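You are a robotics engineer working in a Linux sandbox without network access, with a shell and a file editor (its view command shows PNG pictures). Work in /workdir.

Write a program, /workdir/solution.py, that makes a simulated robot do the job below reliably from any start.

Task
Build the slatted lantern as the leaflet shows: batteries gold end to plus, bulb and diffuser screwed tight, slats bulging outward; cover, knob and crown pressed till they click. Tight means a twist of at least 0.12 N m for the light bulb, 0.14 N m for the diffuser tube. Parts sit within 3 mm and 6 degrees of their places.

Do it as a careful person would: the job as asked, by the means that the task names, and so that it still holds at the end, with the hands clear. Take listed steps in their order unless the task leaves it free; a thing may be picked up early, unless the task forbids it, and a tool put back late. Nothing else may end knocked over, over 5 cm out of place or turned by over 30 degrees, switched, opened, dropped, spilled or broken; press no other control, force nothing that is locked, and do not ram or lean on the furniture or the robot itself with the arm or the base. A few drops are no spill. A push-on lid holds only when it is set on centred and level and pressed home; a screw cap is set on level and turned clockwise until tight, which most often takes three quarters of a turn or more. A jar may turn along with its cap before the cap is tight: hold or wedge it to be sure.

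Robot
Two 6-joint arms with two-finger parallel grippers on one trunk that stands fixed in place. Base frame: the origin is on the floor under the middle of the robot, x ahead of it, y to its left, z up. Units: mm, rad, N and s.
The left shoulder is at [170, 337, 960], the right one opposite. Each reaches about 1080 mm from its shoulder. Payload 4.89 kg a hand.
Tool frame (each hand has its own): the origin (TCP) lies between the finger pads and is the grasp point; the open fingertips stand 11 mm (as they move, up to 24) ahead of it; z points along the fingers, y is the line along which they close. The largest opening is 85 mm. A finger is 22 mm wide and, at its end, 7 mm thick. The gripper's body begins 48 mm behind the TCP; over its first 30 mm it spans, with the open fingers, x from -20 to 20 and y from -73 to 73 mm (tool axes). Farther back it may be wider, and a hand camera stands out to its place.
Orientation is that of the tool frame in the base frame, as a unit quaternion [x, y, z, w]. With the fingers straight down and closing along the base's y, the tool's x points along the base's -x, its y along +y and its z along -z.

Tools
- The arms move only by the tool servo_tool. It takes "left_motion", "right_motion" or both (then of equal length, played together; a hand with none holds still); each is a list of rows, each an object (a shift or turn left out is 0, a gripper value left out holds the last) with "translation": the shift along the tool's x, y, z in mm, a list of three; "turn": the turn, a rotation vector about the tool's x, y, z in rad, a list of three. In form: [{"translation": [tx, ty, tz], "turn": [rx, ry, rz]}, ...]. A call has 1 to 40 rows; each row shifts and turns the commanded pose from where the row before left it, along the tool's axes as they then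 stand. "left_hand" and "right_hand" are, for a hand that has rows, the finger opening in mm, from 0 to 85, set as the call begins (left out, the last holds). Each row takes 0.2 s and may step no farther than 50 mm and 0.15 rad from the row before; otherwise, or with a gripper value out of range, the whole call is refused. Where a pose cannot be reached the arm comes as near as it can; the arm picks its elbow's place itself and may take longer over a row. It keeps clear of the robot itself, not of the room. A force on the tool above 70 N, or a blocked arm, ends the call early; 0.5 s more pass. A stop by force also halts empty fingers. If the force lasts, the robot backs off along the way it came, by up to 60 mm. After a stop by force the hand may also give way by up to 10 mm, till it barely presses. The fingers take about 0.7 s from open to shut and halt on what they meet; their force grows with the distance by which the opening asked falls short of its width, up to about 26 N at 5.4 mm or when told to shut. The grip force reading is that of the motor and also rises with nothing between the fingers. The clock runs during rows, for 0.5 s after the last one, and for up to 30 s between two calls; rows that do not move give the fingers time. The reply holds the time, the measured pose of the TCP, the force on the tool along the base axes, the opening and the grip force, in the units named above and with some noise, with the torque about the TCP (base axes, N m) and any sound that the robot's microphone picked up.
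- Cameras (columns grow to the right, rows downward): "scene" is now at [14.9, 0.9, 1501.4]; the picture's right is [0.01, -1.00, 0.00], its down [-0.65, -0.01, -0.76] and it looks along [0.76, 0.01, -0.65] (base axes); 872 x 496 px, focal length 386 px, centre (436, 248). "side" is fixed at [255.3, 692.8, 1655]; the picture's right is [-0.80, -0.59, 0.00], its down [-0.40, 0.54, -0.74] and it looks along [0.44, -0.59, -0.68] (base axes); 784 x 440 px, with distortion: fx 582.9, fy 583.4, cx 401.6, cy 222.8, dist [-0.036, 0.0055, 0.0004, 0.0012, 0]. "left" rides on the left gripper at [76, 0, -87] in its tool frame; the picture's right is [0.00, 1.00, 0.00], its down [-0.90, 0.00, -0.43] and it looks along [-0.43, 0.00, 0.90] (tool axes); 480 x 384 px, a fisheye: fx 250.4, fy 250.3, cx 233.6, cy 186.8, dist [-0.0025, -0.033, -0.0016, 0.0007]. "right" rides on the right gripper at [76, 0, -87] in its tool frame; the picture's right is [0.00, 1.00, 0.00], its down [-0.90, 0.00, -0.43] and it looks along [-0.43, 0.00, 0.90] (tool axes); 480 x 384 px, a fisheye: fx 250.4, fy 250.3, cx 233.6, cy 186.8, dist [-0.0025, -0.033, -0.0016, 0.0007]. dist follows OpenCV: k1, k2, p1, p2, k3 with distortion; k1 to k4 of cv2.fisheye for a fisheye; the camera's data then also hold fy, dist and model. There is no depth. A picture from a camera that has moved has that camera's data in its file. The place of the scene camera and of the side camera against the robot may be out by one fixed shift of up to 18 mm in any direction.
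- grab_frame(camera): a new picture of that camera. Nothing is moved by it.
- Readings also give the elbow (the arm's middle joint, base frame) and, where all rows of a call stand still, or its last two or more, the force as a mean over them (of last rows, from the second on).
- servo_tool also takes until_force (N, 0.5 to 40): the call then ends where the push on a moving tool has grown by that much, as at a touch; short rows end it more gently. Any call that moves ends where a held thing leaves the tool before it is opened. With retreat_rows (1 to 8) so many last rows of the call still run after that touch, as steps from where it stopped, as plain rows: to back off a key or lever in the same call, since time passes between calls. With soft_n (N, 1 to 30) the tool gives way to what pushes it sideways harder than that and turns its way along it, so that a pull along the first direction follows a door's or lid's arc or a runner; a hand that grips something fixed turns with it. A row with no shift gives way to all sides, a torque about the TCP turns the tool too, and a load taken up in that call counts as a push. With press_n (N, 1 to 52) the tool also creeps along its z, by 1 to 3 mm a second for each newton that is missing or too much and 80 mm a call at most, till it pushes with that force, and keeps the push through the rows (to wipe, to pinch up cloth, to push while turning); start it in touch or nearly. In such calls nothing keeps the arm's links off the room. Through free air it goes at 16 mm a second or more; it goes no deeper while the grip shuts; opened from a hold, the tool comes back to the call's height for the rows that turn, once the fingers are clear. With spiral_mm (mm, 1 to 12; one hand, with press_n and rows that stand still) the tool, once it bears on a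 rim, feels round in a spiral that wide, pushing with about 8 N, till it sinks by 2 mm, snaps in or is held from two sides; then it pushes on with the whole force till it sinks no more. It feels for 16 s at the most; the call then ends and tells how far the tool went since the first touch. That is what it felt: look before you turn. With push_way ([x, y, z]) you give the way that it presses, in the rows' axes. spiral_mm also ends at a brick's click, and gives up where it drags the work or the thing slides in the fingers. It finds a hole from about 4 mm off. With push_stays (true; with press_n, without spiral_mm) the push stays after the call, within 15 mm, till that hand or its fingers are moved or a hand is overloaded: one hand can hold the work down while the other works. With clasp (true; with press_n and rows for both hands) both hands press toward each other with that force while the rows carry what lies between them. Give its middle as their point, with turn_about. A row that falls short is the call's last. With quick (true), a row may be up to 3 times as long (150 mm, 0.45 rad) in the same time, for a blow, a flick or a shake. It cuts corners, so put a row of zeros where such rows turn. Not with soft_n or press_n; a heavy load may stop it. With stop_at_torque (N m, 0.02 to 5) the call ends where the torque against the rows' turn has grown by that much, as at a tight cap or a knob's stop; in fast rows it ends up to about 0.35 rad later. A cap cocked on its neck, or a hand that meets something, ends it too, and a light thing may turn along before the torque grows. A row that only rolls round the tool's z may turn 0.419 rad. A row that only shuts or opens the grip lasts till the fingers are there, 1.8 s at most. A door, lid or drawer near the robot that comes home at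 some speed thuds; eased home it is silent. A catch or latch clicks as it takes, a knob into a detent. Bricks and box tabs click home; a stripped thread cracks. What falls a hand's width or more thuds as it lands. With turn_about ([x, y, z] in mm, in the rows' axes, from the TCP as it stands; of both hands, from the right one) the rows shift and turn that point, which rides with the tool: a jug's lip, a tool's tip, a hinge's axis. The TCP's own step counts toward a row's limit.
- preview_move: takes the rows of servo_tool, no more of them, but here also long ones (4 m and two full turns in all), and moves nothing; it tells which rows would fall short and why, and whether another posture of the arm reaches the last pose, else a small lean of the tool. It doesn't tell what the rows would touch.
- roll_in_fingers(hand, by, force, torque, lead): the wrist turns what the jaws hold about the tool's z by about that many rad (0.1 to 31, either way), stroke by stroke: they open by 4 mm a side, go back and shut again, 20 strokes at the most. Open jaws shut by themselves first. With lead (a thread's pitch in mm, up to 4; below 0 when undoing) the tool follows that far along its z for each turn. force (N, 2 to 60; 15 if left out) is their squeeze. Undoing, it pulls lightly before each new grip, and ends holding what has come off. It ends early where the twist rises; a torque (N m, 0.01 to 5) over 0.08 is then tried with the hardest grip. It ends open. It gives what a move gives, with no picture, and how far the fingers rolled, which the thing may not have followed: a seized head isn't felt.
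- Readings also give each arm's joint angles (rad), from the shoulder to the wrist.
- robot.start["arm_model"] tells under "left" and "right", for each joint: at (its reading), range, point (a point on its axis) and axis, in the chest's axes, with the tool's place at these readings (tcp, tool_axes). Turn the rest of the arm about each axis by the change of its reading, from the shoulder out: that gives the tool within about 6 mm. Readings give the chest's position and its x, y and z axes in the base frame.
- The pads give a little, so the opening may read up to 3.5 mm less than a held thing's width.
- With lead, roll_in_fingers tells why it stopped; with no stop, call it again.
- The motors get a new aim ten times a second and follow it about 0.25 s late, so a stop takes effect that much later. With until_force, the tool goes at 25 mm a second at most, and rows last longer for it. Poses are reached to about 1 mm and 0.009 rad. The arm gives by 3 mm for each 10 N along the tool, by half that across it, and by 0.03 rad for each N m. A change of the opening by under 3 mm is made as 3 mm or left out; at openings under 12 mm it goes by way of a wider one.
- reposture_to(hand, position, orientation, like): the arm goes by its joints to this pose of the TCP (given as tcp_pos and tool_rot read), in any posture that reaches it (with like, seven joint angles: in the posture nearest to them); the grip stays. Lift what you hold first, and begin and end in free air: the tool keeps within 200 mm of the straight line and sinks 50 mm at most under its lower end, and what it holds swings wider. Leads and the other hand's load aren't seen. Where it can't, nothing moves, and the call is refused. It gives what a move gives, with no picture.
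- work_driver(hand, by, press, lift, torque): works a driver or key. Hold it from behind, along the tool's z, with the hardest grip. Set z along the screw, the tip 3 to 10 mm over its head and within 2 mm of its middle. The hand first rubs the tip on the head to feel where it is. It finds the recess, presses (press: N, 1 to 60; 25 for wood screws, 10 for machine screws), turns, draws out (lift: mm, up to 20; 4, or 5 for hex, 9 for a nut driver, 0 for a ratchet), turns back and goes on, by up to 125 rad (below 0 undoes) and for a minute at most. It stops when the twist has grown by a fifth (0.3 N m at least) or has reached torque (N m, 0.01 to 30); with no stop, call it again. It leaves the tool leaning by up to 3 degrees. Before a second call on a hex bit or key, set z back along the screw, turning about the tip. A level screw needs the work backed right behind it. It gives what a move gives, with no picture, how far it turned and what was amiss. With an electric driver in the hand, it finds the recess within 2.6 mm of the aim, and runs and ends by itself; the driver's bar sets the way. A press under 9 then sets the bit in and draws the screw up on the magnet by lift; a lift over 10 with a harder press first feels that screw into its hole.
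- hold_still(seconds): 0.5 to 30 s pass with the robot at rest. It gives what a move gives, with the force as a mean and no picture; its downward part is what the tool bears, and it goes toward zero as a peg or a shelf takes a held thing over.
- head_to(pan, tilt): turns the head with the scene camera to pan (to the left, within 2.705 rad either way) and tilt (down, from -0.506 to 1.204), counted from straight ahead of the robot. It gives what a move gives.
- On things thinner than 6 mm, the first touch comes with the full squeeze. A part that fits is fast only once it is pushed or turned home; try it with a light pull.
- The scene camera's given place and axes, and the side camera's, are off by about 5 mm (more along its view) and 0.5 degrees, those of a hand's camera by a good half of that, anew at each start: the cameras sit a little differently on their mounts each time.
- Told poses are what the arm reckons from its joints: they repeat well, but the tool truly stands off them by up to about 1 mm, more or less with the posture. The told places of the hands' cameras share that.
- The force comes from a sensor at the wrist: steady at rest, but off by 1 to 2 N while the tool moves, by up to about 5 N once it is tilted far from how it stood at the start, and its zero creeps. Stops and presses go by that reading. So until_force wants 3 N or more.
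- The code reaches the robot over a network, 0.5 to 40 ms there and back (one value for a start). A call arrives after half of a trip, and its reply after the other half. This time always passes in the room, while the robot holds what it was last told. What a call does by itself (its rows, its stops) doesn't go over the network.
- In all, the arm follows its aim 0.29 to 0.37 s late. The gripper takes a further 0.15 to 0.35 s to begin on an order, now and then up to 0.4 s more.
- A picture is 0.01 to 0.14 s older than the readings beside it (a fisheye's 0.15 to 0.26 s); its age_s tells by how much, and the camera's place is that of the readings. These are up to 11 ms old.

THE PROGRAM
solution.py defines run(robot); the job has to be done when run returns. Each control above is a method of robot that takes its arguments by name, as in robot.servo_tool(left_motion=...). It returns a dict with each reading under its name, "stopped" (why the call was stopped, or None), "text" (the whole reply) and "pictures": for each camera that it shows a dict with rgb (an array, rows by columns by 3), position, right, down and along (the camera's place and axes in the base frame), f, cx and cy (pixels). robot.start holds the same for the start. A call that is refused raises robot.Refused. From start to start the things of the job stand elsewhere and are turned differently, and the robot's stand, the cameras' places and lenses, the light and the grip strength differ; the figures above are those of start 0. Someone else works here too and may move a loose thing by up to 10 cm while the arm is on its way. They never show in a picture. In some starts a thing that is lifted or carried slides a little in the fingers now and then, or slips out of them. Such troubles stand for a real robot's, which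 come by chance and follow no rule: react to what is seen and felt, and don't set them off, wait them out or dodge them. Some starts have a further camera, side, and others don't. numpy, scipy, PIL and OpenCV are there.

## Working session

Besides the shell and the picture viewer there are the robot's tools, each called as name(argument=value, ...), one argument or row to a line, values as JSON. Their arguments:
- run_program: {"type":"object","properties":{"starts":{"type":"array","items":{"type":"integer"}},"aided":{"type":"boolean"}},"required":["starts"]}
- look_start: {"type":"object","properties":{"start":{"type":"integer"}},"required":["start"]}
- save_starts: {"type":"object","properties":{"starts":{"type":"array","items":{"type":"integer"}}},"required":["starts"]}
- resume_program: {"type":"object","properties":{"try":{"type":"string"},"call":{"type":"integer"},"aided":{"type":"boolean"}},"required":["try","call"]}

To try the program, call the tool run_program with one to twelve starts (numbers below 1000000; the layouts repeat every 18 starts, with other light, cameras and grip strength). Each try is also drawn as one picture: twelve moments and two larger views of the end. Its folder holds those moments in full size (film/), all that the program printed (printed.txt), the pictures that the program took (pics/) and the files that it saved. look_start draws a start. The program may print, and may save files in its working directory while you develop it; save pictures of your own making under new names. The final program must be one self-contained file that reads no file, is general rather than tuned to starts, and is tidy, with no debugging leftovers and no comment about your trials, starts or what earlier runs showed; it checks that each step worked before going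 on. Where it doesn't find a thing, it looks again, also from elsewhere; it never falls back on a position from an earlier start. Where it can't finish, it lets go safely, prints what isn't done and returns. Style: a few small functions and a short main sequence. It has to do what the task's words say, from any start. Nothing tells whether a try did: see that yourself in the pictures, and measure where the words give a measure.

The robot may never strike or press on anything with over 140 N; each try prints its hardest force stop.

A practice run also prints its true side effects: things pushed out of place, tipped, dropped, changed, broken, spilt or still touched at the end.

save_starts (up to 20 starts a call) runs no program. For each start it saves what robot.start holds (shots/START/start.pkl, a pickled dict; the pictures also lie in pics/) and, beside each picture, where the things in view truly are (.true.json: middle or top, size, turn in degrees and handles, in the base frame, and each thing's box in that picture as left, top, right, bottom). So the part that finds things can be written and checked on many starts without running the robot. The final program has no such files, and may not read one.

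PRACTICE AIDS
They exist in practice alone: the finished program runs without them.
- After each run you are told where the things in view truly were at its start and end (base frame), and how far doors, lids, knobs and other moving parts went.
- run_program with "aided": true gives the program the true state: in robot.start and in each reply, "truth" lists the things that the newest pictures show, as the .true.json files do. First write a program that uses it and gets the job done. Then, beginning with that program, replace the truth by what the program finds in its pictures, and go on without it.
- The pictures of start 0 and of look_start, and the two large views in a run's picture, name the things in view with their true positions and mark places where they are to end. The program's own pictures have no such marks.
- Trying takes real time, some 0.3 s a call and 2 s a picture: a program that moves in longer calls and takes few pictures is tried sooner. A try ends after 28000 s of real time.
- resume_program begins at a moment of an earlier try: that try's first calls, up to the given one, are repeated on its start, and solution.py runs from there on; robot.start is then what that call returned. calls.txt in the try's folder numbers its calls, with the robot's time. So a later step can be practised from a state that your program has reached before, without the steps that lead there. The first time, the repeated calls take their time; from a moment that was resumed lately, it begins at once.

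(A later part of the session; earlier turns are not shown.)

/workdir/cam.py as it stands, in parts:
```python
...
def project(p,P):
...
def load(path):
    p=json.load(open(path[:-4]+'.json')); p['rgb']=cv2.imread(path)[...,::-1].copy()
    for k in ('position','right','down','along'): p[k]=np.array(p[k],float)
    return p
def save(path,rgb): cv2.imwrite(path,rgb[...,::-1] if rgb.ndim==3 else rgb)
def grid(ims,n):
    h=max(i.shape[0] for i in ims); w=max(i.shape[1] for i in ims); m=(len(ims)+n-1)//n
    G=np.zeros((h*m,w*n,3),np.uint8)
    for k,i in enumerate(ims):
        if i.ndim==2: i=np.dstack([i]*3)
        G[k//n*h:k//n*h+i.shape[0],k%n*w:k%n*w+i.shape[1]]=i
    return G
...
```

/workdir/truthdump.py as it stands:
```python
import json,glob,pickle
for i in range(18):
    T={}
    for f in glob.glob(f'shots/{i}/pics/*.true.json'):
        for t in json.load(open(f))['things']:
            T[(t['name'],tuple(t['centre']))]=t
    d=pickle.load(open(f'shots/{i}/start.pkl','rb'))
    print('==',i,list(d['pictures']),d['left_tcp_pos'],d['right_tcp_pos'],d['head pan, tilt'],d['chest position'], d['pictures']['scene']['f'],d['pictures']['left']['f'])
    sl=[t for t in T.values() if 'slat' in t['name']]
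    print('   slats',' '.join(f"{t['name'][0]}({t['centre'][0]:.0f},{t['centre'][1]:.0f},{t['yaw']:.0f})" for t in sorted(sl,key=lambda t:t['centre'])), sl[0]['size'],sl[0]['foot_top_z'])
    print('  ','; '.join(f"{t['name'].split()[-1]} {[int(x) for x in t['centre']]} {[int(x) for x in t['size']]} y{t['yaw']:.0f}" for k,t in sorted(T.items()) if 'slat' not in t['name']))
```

run_program(
  starts=[0],
  aided=true,
)

```text
start 0: the program ran to its end; ended at 36 s after 43 calls; force stops 0; side effects: none; picture: runs/002_start0/film.png
truly, at the start (base frame, mm): lantern base middle [834.0, 59.0, 773.0], turned -91.0 degrees; pale slat middle [860.0, 382.0, 816.0], turned 180.0 degrees; dark slat middle [860.0, 253.0, 816.0], turned 180.0 degrees; pale slat middle [860.0, 341.0, 816.0], turned 180.0 degrees; dark slat middle [860.0, 209.0, 816.0], turned 180.0 degrees; pale slat middle [860.0, 297.0, 816.0], turned 180.0 degrees; dark slat middle [760.0, 383.0, 816.0], turned 180.0 degrees; pale slat middle [760.0, 295.0, 816.0], turned 180.0 degrees; dark slat middle [760.0, 341.0, 816.0], turned 180.0 degrees; pale slat middle [760.0, 209.0, 816.0], turned 180.0 degrees; dark slat middle [760.0, 251.0, 816.0], turned 180.0 degrees; reflector ring middle [797.0, -131.0, 750.0], turned -89.0 degrees; lantern battery middle [784.0, -315.0, 751.0], turned -89.0 degrees; lantern battery middle [734.0, -316.0, 751.0], turned -89.0 degrees; battery cover middle [739.0, -219.0, 754.0], turned -89.0 degrees; dimmer knob middle [734.0, -132.0, 752.0], turned -89.0 degrees
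truly, at the end (base frame, mm): lantern base middle [834.0, 59.0, 773.0], turned -91.0 degrees; pale slat middle [860.0, 382.0, 816.0], turned 180.0 degrees; dark slat middle [860.0, 253.0, 816.0], turned 180.0 degrees; pale slat middle [860.0, 341.0, 816.0], turned 180.0 degrees; dark slat middle [860.0, 209.0, 816.0], turned 180.0 degrees; pale slat middle [860.0, 297.0, 816.0], turned 180.0 degrees; dark slat middle [760.0, 383.0, 816.0], turned 180.0 degrees; pale slat middle [760.0, 295.0, 816.0], turned 180.0 degrees; dark slat middle [760.0, 341.0, 816.0], turned 180.0 degrees; pale slat middle [760.0, 209.0, 816.0], turned 180.0 degrees; dark slat middle [760.0, 251.0, 816.0], turned 180.0 degrees; reflector ring middle [797.0, -131.0, 750.0], turned -89.0 degrees; lantern battery middle [784.0, -315.0, 751.0], turned -89.0 degrees; lantern battery middle [734.0, -316.0, 751.0], turned -89.0 degrees; battery cover middle [739.0, -219.0, 754.0], turned -89.0 degrees; dimmer knob middle [734.0, -132.0, 752.0], turned -89.0 degrees
 at its end (1 is at the shoulder); short by 30.0 mm and 0.0 rad; no clear posture reaches the last pose from here)', 'truth': [{'name': 'lantern base', 'centre': [834.0, 59.0, 773.0], 'size': [165.0, 225.0, 66.0], 'yaw': -91.0, 'tilt': 0, 'foot_top_z': [740.0, 806.0]}, {'name': 'pale slat', 'centre': [860.0, 382.0, 816.0], 'size': [32.0, 5.0, 143.0], 'yaw': 180.0, 'tilt': 1, 'foot_top_z': [744.0, 887.0]}, {'name': 'dark slat', 'centre': [860.0, 253.0, 816.0], 'size': [32.0, 5.0, 143.0], 'yaw': 180.0, 'tilt': 1, 'foot_top_z': [744.0, 887.0]}, {'name': 'pale slat', 'centre': [860.0, 341.0, 816.0], 'size': [32.0, 5.0, 143.0], 'yaw': 180.0, 'tilt': 1, 'foot_top_z': [744.0, 887.0]}, {'name': 'dark slat', 'centre': [860.0, 209.0, 816.0], 'size':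 [32.0, 5.0, 143.0], 'yaw': 180.0, 'tilt': 1, 'foot_top_z': [744.0, 887.0]}, {'name': 'pale slat', 'centre': [860.0, 297.0, 816.0], 'size': [32.0, 5.0, 143.0], 'yaw': 180.0, 'tilt': 1, 'foot_top_z': [744.0, 887.0]}, {'name': 'dark slat', 'centre': [760.0, 383.0, 816.0], 'size': [32.0, 5.0, 143.0], 'yaw': 180.0, 'tilt': 1, 'foot_top_z': [744.0, 887.0]}, {'name': 'pale slat', 'centre': [760.0, 295.0, 816.0], 'size': [32.0, 5.0, 143.0], 'yaw': 180.0, 'tilt': 1, 'foot_top_z': [744.0, 887.0]}, {'name': 'dark slat', 'centre': [760.0, 341.0, 816.0], 'size': [32.0, 5.0, 143.0], 'yaw': 180.0, 'tilt': 1, 'foot_top_z': [744.0, 887.0]}, {'name': 'pale slat', 'centre': [760.0, 209.0, 816.0], 'size': [32.0, 5.0, 143.0], 'yaw': 180.0, 'tilt': 1, 'foot_top_z': [744.0, 887.0]}, {'name': 'dark slat', 'centre': [760.0, 251.0, 816.0], 'size': [32.0, 5.0, 143.0], 'yaw': 180.0, 'tilt': 1, 'foot_top_z': [744.0, 887.0]}, {'name': 'reflector ring', 'centre': [797.0, -131.0, 750.0], 'size': [47.0, 47.0, 12.0], 'yaw': -89.0, 'tilt': 0, 'foot_top_z': [744.0, 756.0]}, {'name': 'lantern battery', 'centre': [784.0, -315.0, 751.0], 'size': [48.0, 14.0, 14.0], 'yaw': -89.0, 'tilt': 9, 'foot_top_z': [743.0, 759.0]}, {'name': 'lantern battery', 'centre': [734.0, -316.0, 751.0], 'size': [48.0, 14.0, 14.0], 'yaw': -89.0, 'tilt': 9, 'foot_top_z': [743.0, 759.0]}, {'name': 'battery cover', 'centre': [739.0, -219.0, 754.0], 'size': [65.0, 46.0, 20.0], 'yaw': -89.0, 'tilt': 0, 'foot_top_z': [744.0, 764.0]}, {'name': 'dimmer knob', 'centre': [734.0, -132.0, 752.0], 'size': [25.0, 25.0, 17.0], 'yaw': -89.0, 'tilt': 0, 'foot_top_z': [744.0, 761.0]}], 'pictures': {}}
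left go [ 780   60 1000] err [-1.2  0.4 -0.3] 0.0028 None F [-0.1, -0.3, -0.3] open 85.2 t 36.3 []
```

```bash
cd /workdir; ls runs runs/002_start0 runs/002_start0/pics | head -70; cut -c1-900 runs/002_start0/printed.txt | head -90; head -5 runs/002_start0/calls.txt | cut -c1-300
```

```text
runs:
002_start0

runs/002_start0:
calls.txt
film
film.png
pics
printed.txt
solution.py

runs/002_start0/pics:
000_left.json
000_left.png
000_right.json
000_right.png
000_scene.json
000_scene.png
000_side.json
000_side.png
003_right.json
003_right.png
006_right.json
006_right.png
008_right.json
008_right.png
010_right.json
010_right.png
012_right.json
012_right.png
014_right.json
014_right.png
017_right.json
017_right.png
019_right.json
019_right.png
021_right.json
021_right.png
023_right.json
023_right.png
025_right.json
025_right.png
029_right.json
029_right.png
031_right.json
031_right.png
036_left.json
036_left.png
038_left.json
038_left.png
041_left.json
041_left.png
043_left.json
043_left.png
046_left.json
046_left.png
dict_keys(['stopped', 'text', 'time', 'left_tcp_pos', 'left_tool_rot', 'left_wrist_force', 'left_ft_torque', 'left_opening', 'left_finger_force', 'left_joint angles', 'left_elbow', 'right_tcp_pos', 'right_tool_rot', 'right_wrist_force', 'right_ft_torque', 'right_opening', 'right_finger_force', 'right_joint angles', 'right_elbow', 'chest position', 'chest axes', 'head pan, tilt', 'truth', 'pictures', 'arm_model'])
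right go [ 700 -150 1100] err [ 0.1  0.4 -0.8] 0.0043 None F [2.4, 1.9, 0.3] open 85.2 t 1.7 []
dict_keys(['stopped', 'text', 'time', 'left_tcp_pos', 'left_tool_rot', 'left_wrist_force', 'left_ft_torque', 'left_opening', 'left_finger_force', 'left_joint angles', 'left_elbow', 'right_tcp_pos', 'right_tool_rot', 'right_wrist_force', 'right_ft_torque', 'right_opening', 'right_finger_force', 'right_joint angles', 'right_elbow', "right joints allow a turn about the tool's z of", 'chest position', 'chest axes', 'head pan, tilt', 'truth', 'pictures'])
time: 1.7
left_tcp_pos: [384.6, 628.4, 998.7]
left_tool_rot: [0.0, 1.0, 0.0, 0.0]
left_wrist_force: [0.1, 0.0, -0.3]
left_ft_torque: [0.01, 0.01, 0.0]
left_opening: 85.2
left_finger_force: 0.1
left_joint angles: [-0.925, -0.257, 0.0, 2.166, 1.909, 1.571, -0.925]
left_elbow: [1.1, 330.0, 1371.0]
right_tcp_pos: [700.1, -149.6, 1099.2]
right_tool_rot: [-0.001, 0.956, -0.001, 0.294]
right_wrist_force: [2.4, 1.9, 0.3]
right_ft_torque: [-0.25, 0.32, -0.14]
right_opening: 85.2
right_finger_force: 0.1
right_joint angles: [0.257, 0.243, 0.0, 1.662, 2.485, 1.716, 0.211]
right_elbow: [157.0, -387.0, 1372.9]
right joints allow a turn about the tool's z of: [2.793, -3.142]
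chest position: [0.1, 0.0, 959.8]
chest axes: [[1.0, 0.0, 0.0], [0.0, 1.0, -0.0001], [0.0, 0.0001, 1.0]]
head pan, tilt: [0.009, 0.709]
right go [1122.2   45.  1006.5] err [-141.7  -65.    32.3] 0.0059 None F [2.6, 2.1, -0.2] open 85.2 t 4.2 []
right go [1122.2  -60.  1006.5] err [-139.5   39.2   31.4] 0.008 None F [2.2, 1.9, 0.4] open 85.2 t 5.1 []
right go [1122.2 -165.  1006.5] err [-133.6  135.1   29.3] 0.0109 None F [2.9, 1.9, 0.1] open 85.2 t 6.0 []
right go [1122.2 -270.  1006.5] err [-112.4  197.3   23.9] 0.0126 None F [2.3, 2.5, -0.7] open 85.2 t 7.1 []
right go [1078.7 -270.   931.5] err [0.  0.3 0.2] 0.0036 None F [2.7, 2.1, 0.4] open 85.2 t 8.9 []
right go [1078.7 -165.   931.5] err [ -2.  -58.7  -0.9] 0.0036 None F [2.5, 1.7, -0.3] open 85.2 t 10.0 []
right go [1078.7  -60.   931.5] err [  -3.4 -153.7   -0.9] 0.0059 None F [2.4, 1.6, 0.0] open 85.2 t 10.9 []
right go [1078.7   45.   931.5] err [  -5.4 -248.7   -1.2] 0.0077 None F [2.2, 1.7, 0.1] open 85.2 t 12.0 []
right go [997.5  20.  898.5] err [  67.8 -205.6   29.1] 0.2866 None F [2.7, 1.5, -0.3] open 85.2 t 13.1 []
right go [997.5 -90.  898.5] err [ 43.7 -63.6  18.8] 0.1953 None F [2.3, 1.0, -0.3] open 85.2 t 14.2 []
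right go [ 997.5 -230.   898.5] err [-0.4 -0.8  0.4] 0.003 None F [1.1, 1.1, 0.6] open 85.2 t 15.4 []
dict_keys(['stopped', 'text', 'taken', 'truth', 'pictures'])
taken
right go [ 800 -100 1050] err [0.6 0.5 0. ] 0.001 None F [1.3, 1.3, 0.0] open 85.2 t 17.5 []
right go [ 820 -220  950] err [-0.6 -0.2 -0.7] 0.0063 None F [0.4, 0.0, 0.2] open 85.2 t 19.0 []
right go [ 740 -220  850] err [0.  0.4 0.5] 0.0072 None F [-0.1, 0.1, 0.0] open 85.2 t 20.3 []
right go [ 600 -350 1050] err [ 1.1 -0.5  0. ] 0.0082 None F [0.4, -0.2, -0.1] open 85.2 t 22.4 []
left go [ 600  400 1050] err [-0.1 -0.2  0.1] 0.0045 None F [0.1, -0.4, -0.7] open 85.2 t 24.7 []
left go [ 760  290 1000] err [0.4 1.3 1.4] 0.0 None F [-0.3, -0.5, -0.1] open 85.2 t 27.3 []
left go [ 780   60 1000] err [-0.2 -0.6 -0.2] 0.0049 None F [0.2, 0.1, 0.1] open 85.2 t 29.2 []
left go [780  60 870] err [ 1.2 -0.9 -0.1] 0.01 None F [-0.1, 0.0, 0.0] open 85.2 t 31.4 []
left go [760  60 815] err [0.9 0.1 0.2] 0.0 None F [0.2, 0.0, 0.1] open 85.2 t 32.5 []
left go [760  60 870] err [-0.5  0.  -0.1] 0.002 None F [0.0, -0.2, -0.5] open 85.2 t 33.6 []
left go [860  60 870] err [ 0.2 -0.6 -0.1] 0.004 None F [0.2, -0.1, -0.2] open 85.2 t 34.8 []
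{'stopped': None, 'text': 'left hand would fall short: row 2, 3, 4 (row 2: joint 3 at its end (1 is at the shoulder); short by 30.0 mm and 0.0 rad; no clear posture reaches the last pose from here)', 'left hand would fall short': 'row 2, 3, 4 (row 2: joint 3 at its end (1 is at the shoulder); short by 30.0 mm and 0.0 rad; no clear posture reaches the last pose from here)', 'truth': [{'name': 'lantern base', 'centre': [834.0, 59.0, 773.0], 'size': [165.0, 225.0, 66.0], 'yaw': -91.0, 'tilt': 0, 'foot_top_z': [740.0, 806.0]}, {'name': 'pale slat', 'centre': [860.0, 382.0, 816.0], 'size': [32.0, 5.0, 143.0], 'yaw': 180.0, 'tilt': 1, 'foot_top_z': [744.0, 887.0]}, {'name': 'dark slat', 'centre': [860.0, 253.0, 816.0], 'size': [32.0, 5.0, 143.0], 'yaw': 180.0, 'tilt': 1, 'foot_top_z': [744.0, 887.0]}, {'name': 'pale slat', 'centre': [860.0, 341.0, 816.0], 'size': [32.0, 5.0, 143.0], 'yaw': 180
left go [ 780   60 1000] err [-1.2  0.4 -0.3] 0.0028 None F [-0.1, -0.3, -0.3] open 85.2 t 36.3 []
1 1.7 s servo_tool
2 4.2 s servo_tool
3 4.2 s grab_frame
4 5.1 s servo_tool
5 5.1 s grab_frame
```

```bash
cd /workdir; cat >> cam.py <<'E'
def plane(p,o,ex,ey,w,h,res):
    U,V=np.meshgrid(np.arange(0,w,res),np.arange(0,h,res))
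    P=np.asarray(o)+U[...,None]*np.asarray(ex)+V[...,None]*np.asarray(ey)
    uv=project(p,P).astype(np.float32)
    return cv2.remap(p['rgb'],uv[...,0],uv[...,1],cv2.INTER_CUBIC)
def sheet(paths,n=3,s=1.3,out='v/a.png',crop=None):
    ims=[]
    for f in paths:
        im=cv2.imread(f)[...,::-1]
        if crop: im=im[crop[1]:crop[3],crop[0]:crop[2]]
        im=cv2.resize(im,None,fx=s,fy=s,interpolation=cv2.INTER_CUBIC)
        cv2.putText(im,f.split('/')[-1][:-4],(5,18),0,0.6,(255,255,0),1); ims.append(im)
    save(out,grid(ims,n))
E
python3 -c "
from cam import *
ims=[]
for n in (3,10,12,17,25):
    p=load(f'runs/002_start0/pics/{n:03d}_right.png'); ims.append(cv2.resize(p['rgb'][::-1,::-1],None,fx=2,fy=2,interpolation=cv2.INTER_CUBIC))
save('v/a.png',grid([ims[0],ims[1],ims[2],ims[4]],2))
"
```

```text
(no output)
```

View /workdir/v/a.png

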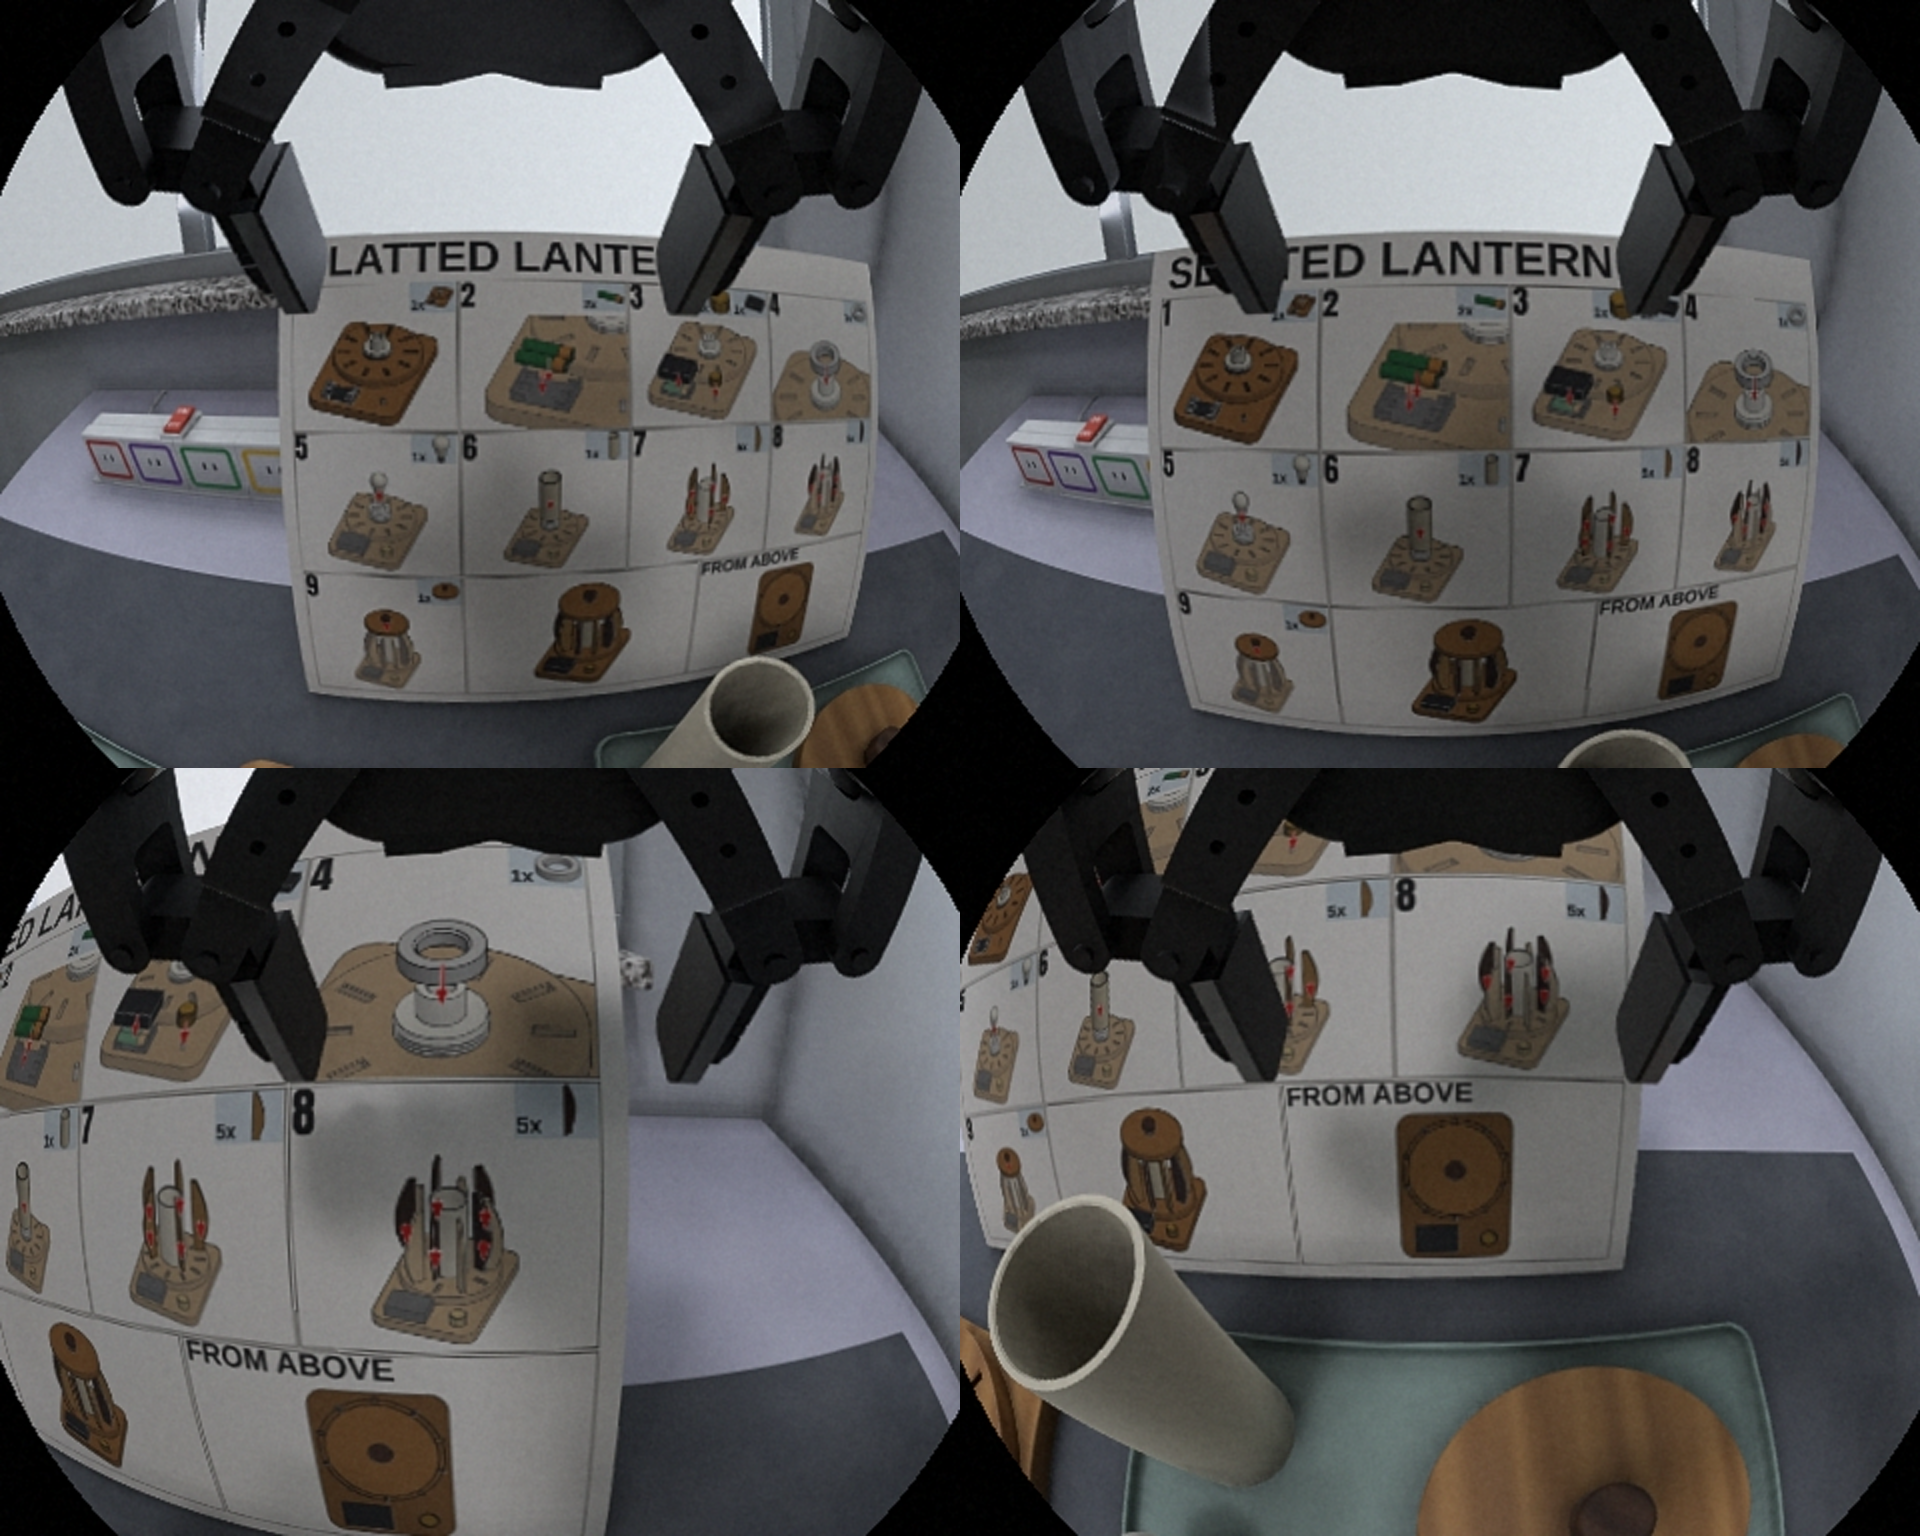

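```bash
cd /workdir; python3 -c "
from cam import *
p=load(f'runs/002_start0/pics/012_right.png')
ey=-np.array([0.5,0,0.866]); 
def X(z): return 1024+(z-740)*0.58
a=plane(p,[X(915),-110,915],[0,-1,0],ey,230,210,0.14)
a=np.clip(a.astype(float)*1.7,0,255).astype(np.uint8)
save('v/a.png',a)
sheet([f'runs/002_start0/pics/{n}.png' for n in ('029_right','031_right','036_left','041_left','043_left','046_left')],2,2,'v/b.png')
"
```

```text
(no output)
```

View /workdir/v/a.png

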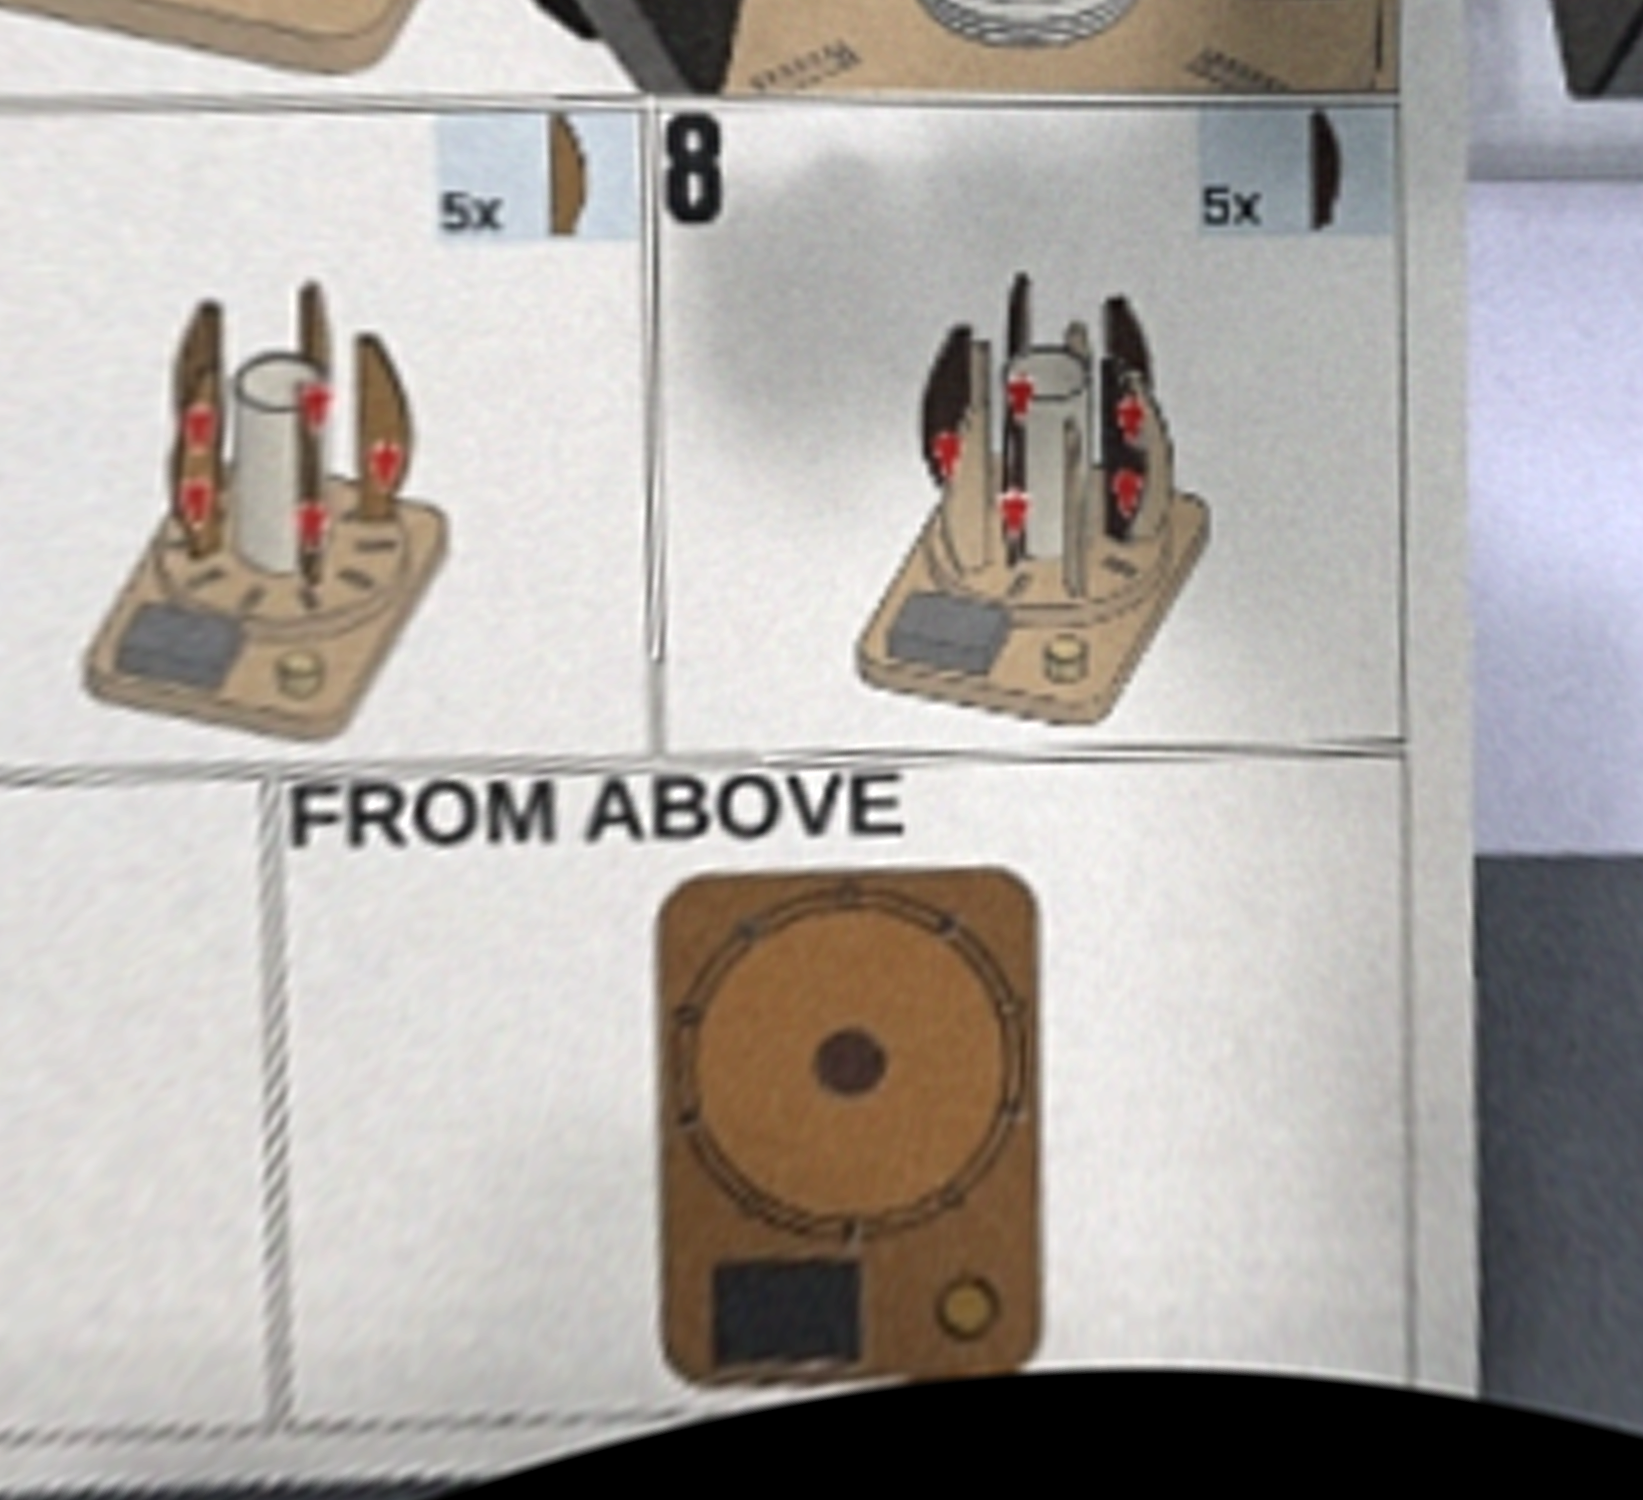

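View /workdir/v/b.png

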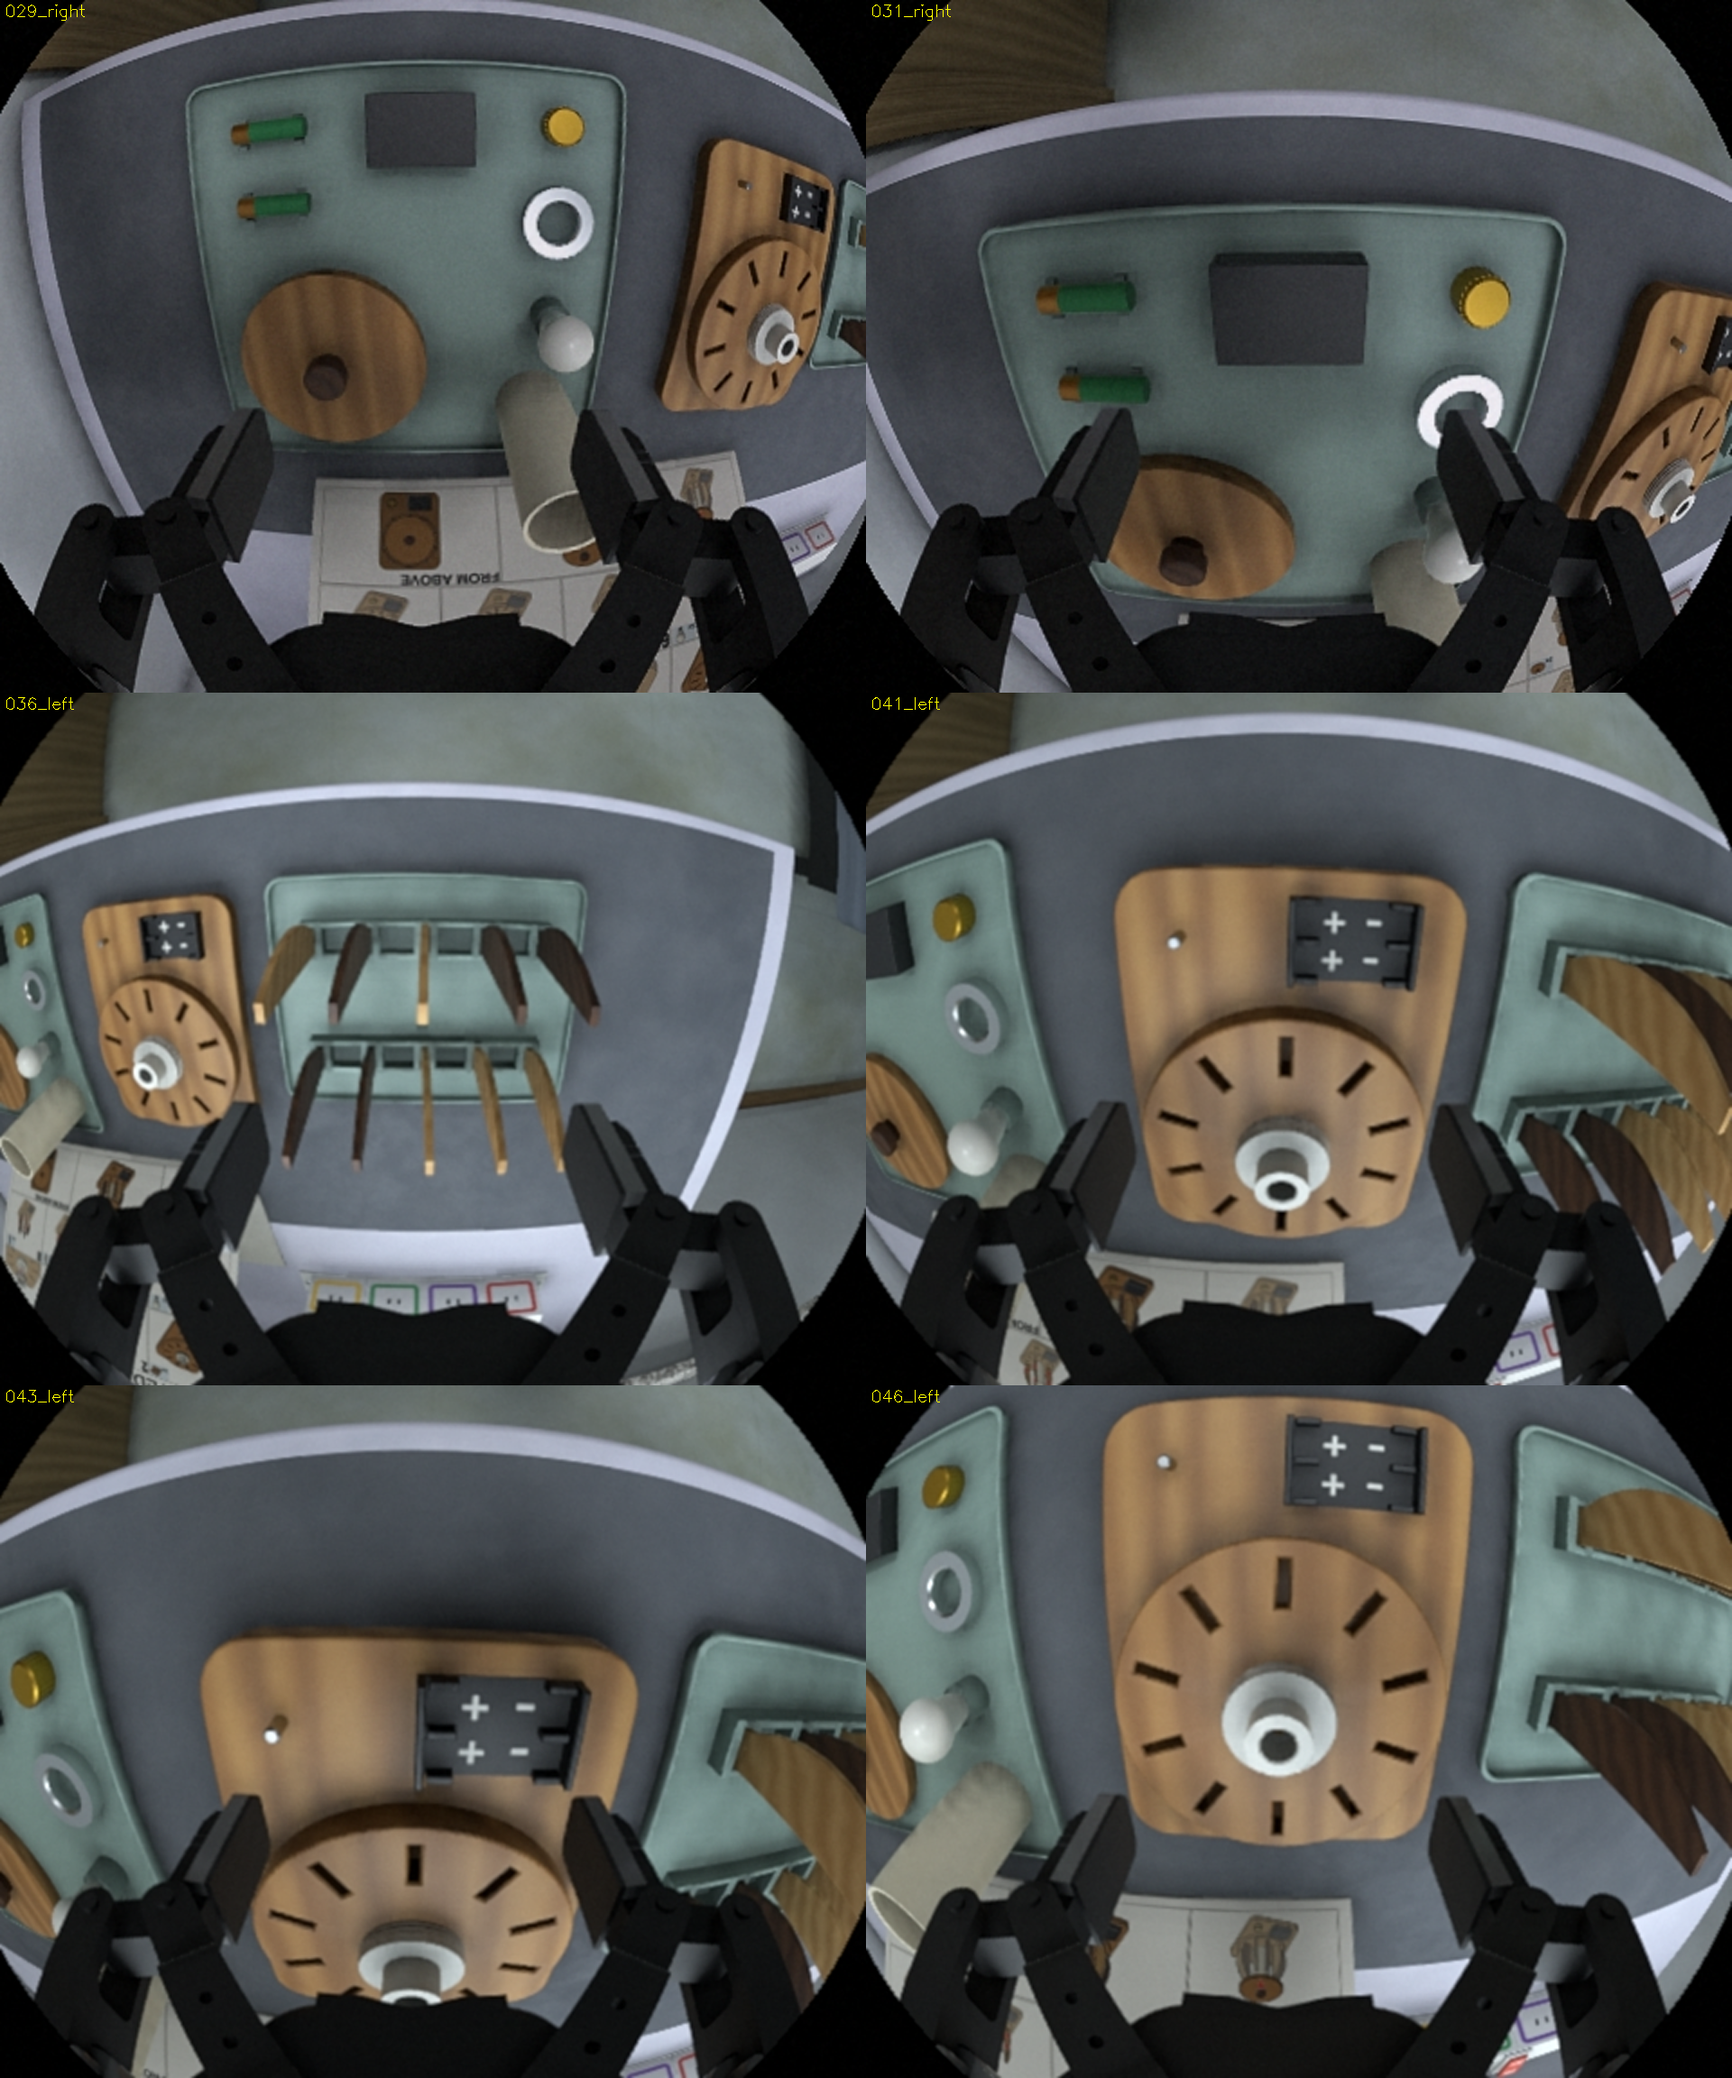

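```bash
cd /workdir
cat > lib0.py <<'E'
import numpy as np, cv2, pickle, time
from scipy.spatial.transform import Rotation as Rot
DOWN=Rot.from_quat([0,1,0,0])
def tool(yaw=0,lean=0):
    return Rot.from_euler('ZY',[yaw,-lean])*DOWN
class Arm:
    def __init__(s,robot,name):
        s.robot=robot; s.name=name; s.take(robot.start)
        z=s.R*DOWN.inv(); e=z.as_euler('ZYX'); s.yaw=e[0]; s.lean=-e[1]
    def take(s,r):
        s.r=r; s.p=np.array(r[s.name+'_tcp_pos']); s.R=Rot.from_quat(r[s.name+'_tool_rot'])
        s.F=np.array(r[s.name+'_wrist_force']); s.T=np.array(r[s.name+'_ft_torque']); s.open=r[s.name+'_opening']; return r
    def rows(s,p,yaw,lean,step=45,turn=0.14):
        d=np.asarray(p,float)-s.p
        n=int(max(np.ceil(np.linalg.norm(d)/step),np.ceil(np.hypot(yaw-s.yaw,lean-s.lean)/turn),1))
        out=[]; R=s.R
        for i in range(1,n+1):
            N=tool(s.yaw+(yaw-s.yaw)*i/n,s.lean+(lean-s.lean)*i/n)
            out.append(dict(translation=R.inv().apply(d/n).tolist(),turn=(R.inv()*N).as_rotvec().tolist())); R=N
        return out
    def show(s,what):
        r=s.r; extra={k:v for k,v in r.items() if not(k.startswith(('left_','right_','chest','head','right joints','left joints')) or k in('text','time','truth','pictures','stopped'))}
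        print(s.name[0],what,'p',np.round(s.p,1),'rot',np.round((s.R*tool(s.yaw,s.lean).inv()).as_rotvec(),4),r['stopped'] or '','F',s.F,'T',s.T,'open',s.open,r[s.name+'_finger_force'],'t',r['time'],extra or '')
    def servo(s,rows,hand=None,what='servo',**kw):
        kw[s.name+'_motion']=rows
        if hand is not None: kw[s.name+'_hand']=hand
        r=s.take(s.robot.servo_tool(**kw))
        if what: s.show(what)
        return r
    def go(s,p,yaw=None,lean=None,hand=None,step=45,**kw):
        yaw=s.yaw if yaw is None else yaw; lean=s.lean if lean is None else lean
        rows=s.rows(p,yaw,lean,step); s.yaw=yaw; s.lean=lean
        while len(rows)>40: s.servo(rows[:40],hand,None,**kw); rows=rows[40:]
        return s.servo(rows,hand,'go '+str(np.round(p,1)),**kw)
    def grip(s,w): return s.servo([{}],w,'grip')
    def pic(s): return s.robot.grab_frame(camera=s.name)
    def look(s,target,yaw,lean,dist):
        s.go(look_from(target,tool(yaw,lean),dist),yaw,lean); return s.pic()
CAM=np.array([76,0,-87.]); ALONG=np.array([-.43,0,.903])
def look_from(target,R,dist): return np.asarray(target,float)-R.apply(ALONG)*dist-R.apply(CAM)
E
cat lib0.py > solution.py; cat >> solution.py <<'E'
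def run(robot):
    L=Arm(robot,'left'); R=Arm(robot,'right')
    L.go([500,450,1100])
    B=np.array([745,-43,775])
    R.go([700,-100,1000])
    for yaw,lean in ((0,0),(0,-.4),(0,0.4),(1.2,0),(2.4,0),(1.5,-.4),(-1.2,0),(-1.5,-.3)):
        R.look(B,yaw,lean,200)
    R.look([760,-44,790],0,-.43,160)
    R.look([655,-20,765],0,-.43,150)
    R.look([655,-20,765],0,0.3,150)
    R.look([660,-40,770],0,0.9,190)
    R.go([560,-200,900])
    R.look([660,-230,760],0,0.9,190)
    R.look([650,-380,755],0,0.9,170)
    R.go([600,-380,950],0,0)
    R.look([655,-414,755],0,-.43,150)
    R.look([660,-260,755],0,-.43,180)
    R.look([780,-330,770],0,-.2,240)
    R.look([780,-230,800],0,0,230)
    R.look([780,-230,800],1.57,0.5,230)
    R.go([700,-200,1000],0,0)
    R.go([760,-44,850],0,0,hand=60); R.pic()
    R.go([760,-44,812]); R.grip(0); R.pic()
    R.go([760,-44,822],step=3); R.servo([{}]*3)
    R.go([760,-44,812],step=3)
    R.go([700,-44,812],step=8); R.pic()
    R.grip(60); R.go([700,-44,950]); R.pic()
    R.go([500,-400,1000])
    L.go([600,250,1000])
    L.look([729,190,880],0,-.43,170)
    L.look([679,277,820],-1.57,0.9,200)
    L.look([779,277,820],-1.57,0.9,200)
    L.go([700,400,1000],0,0)
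E
```

```text
(no output)
```

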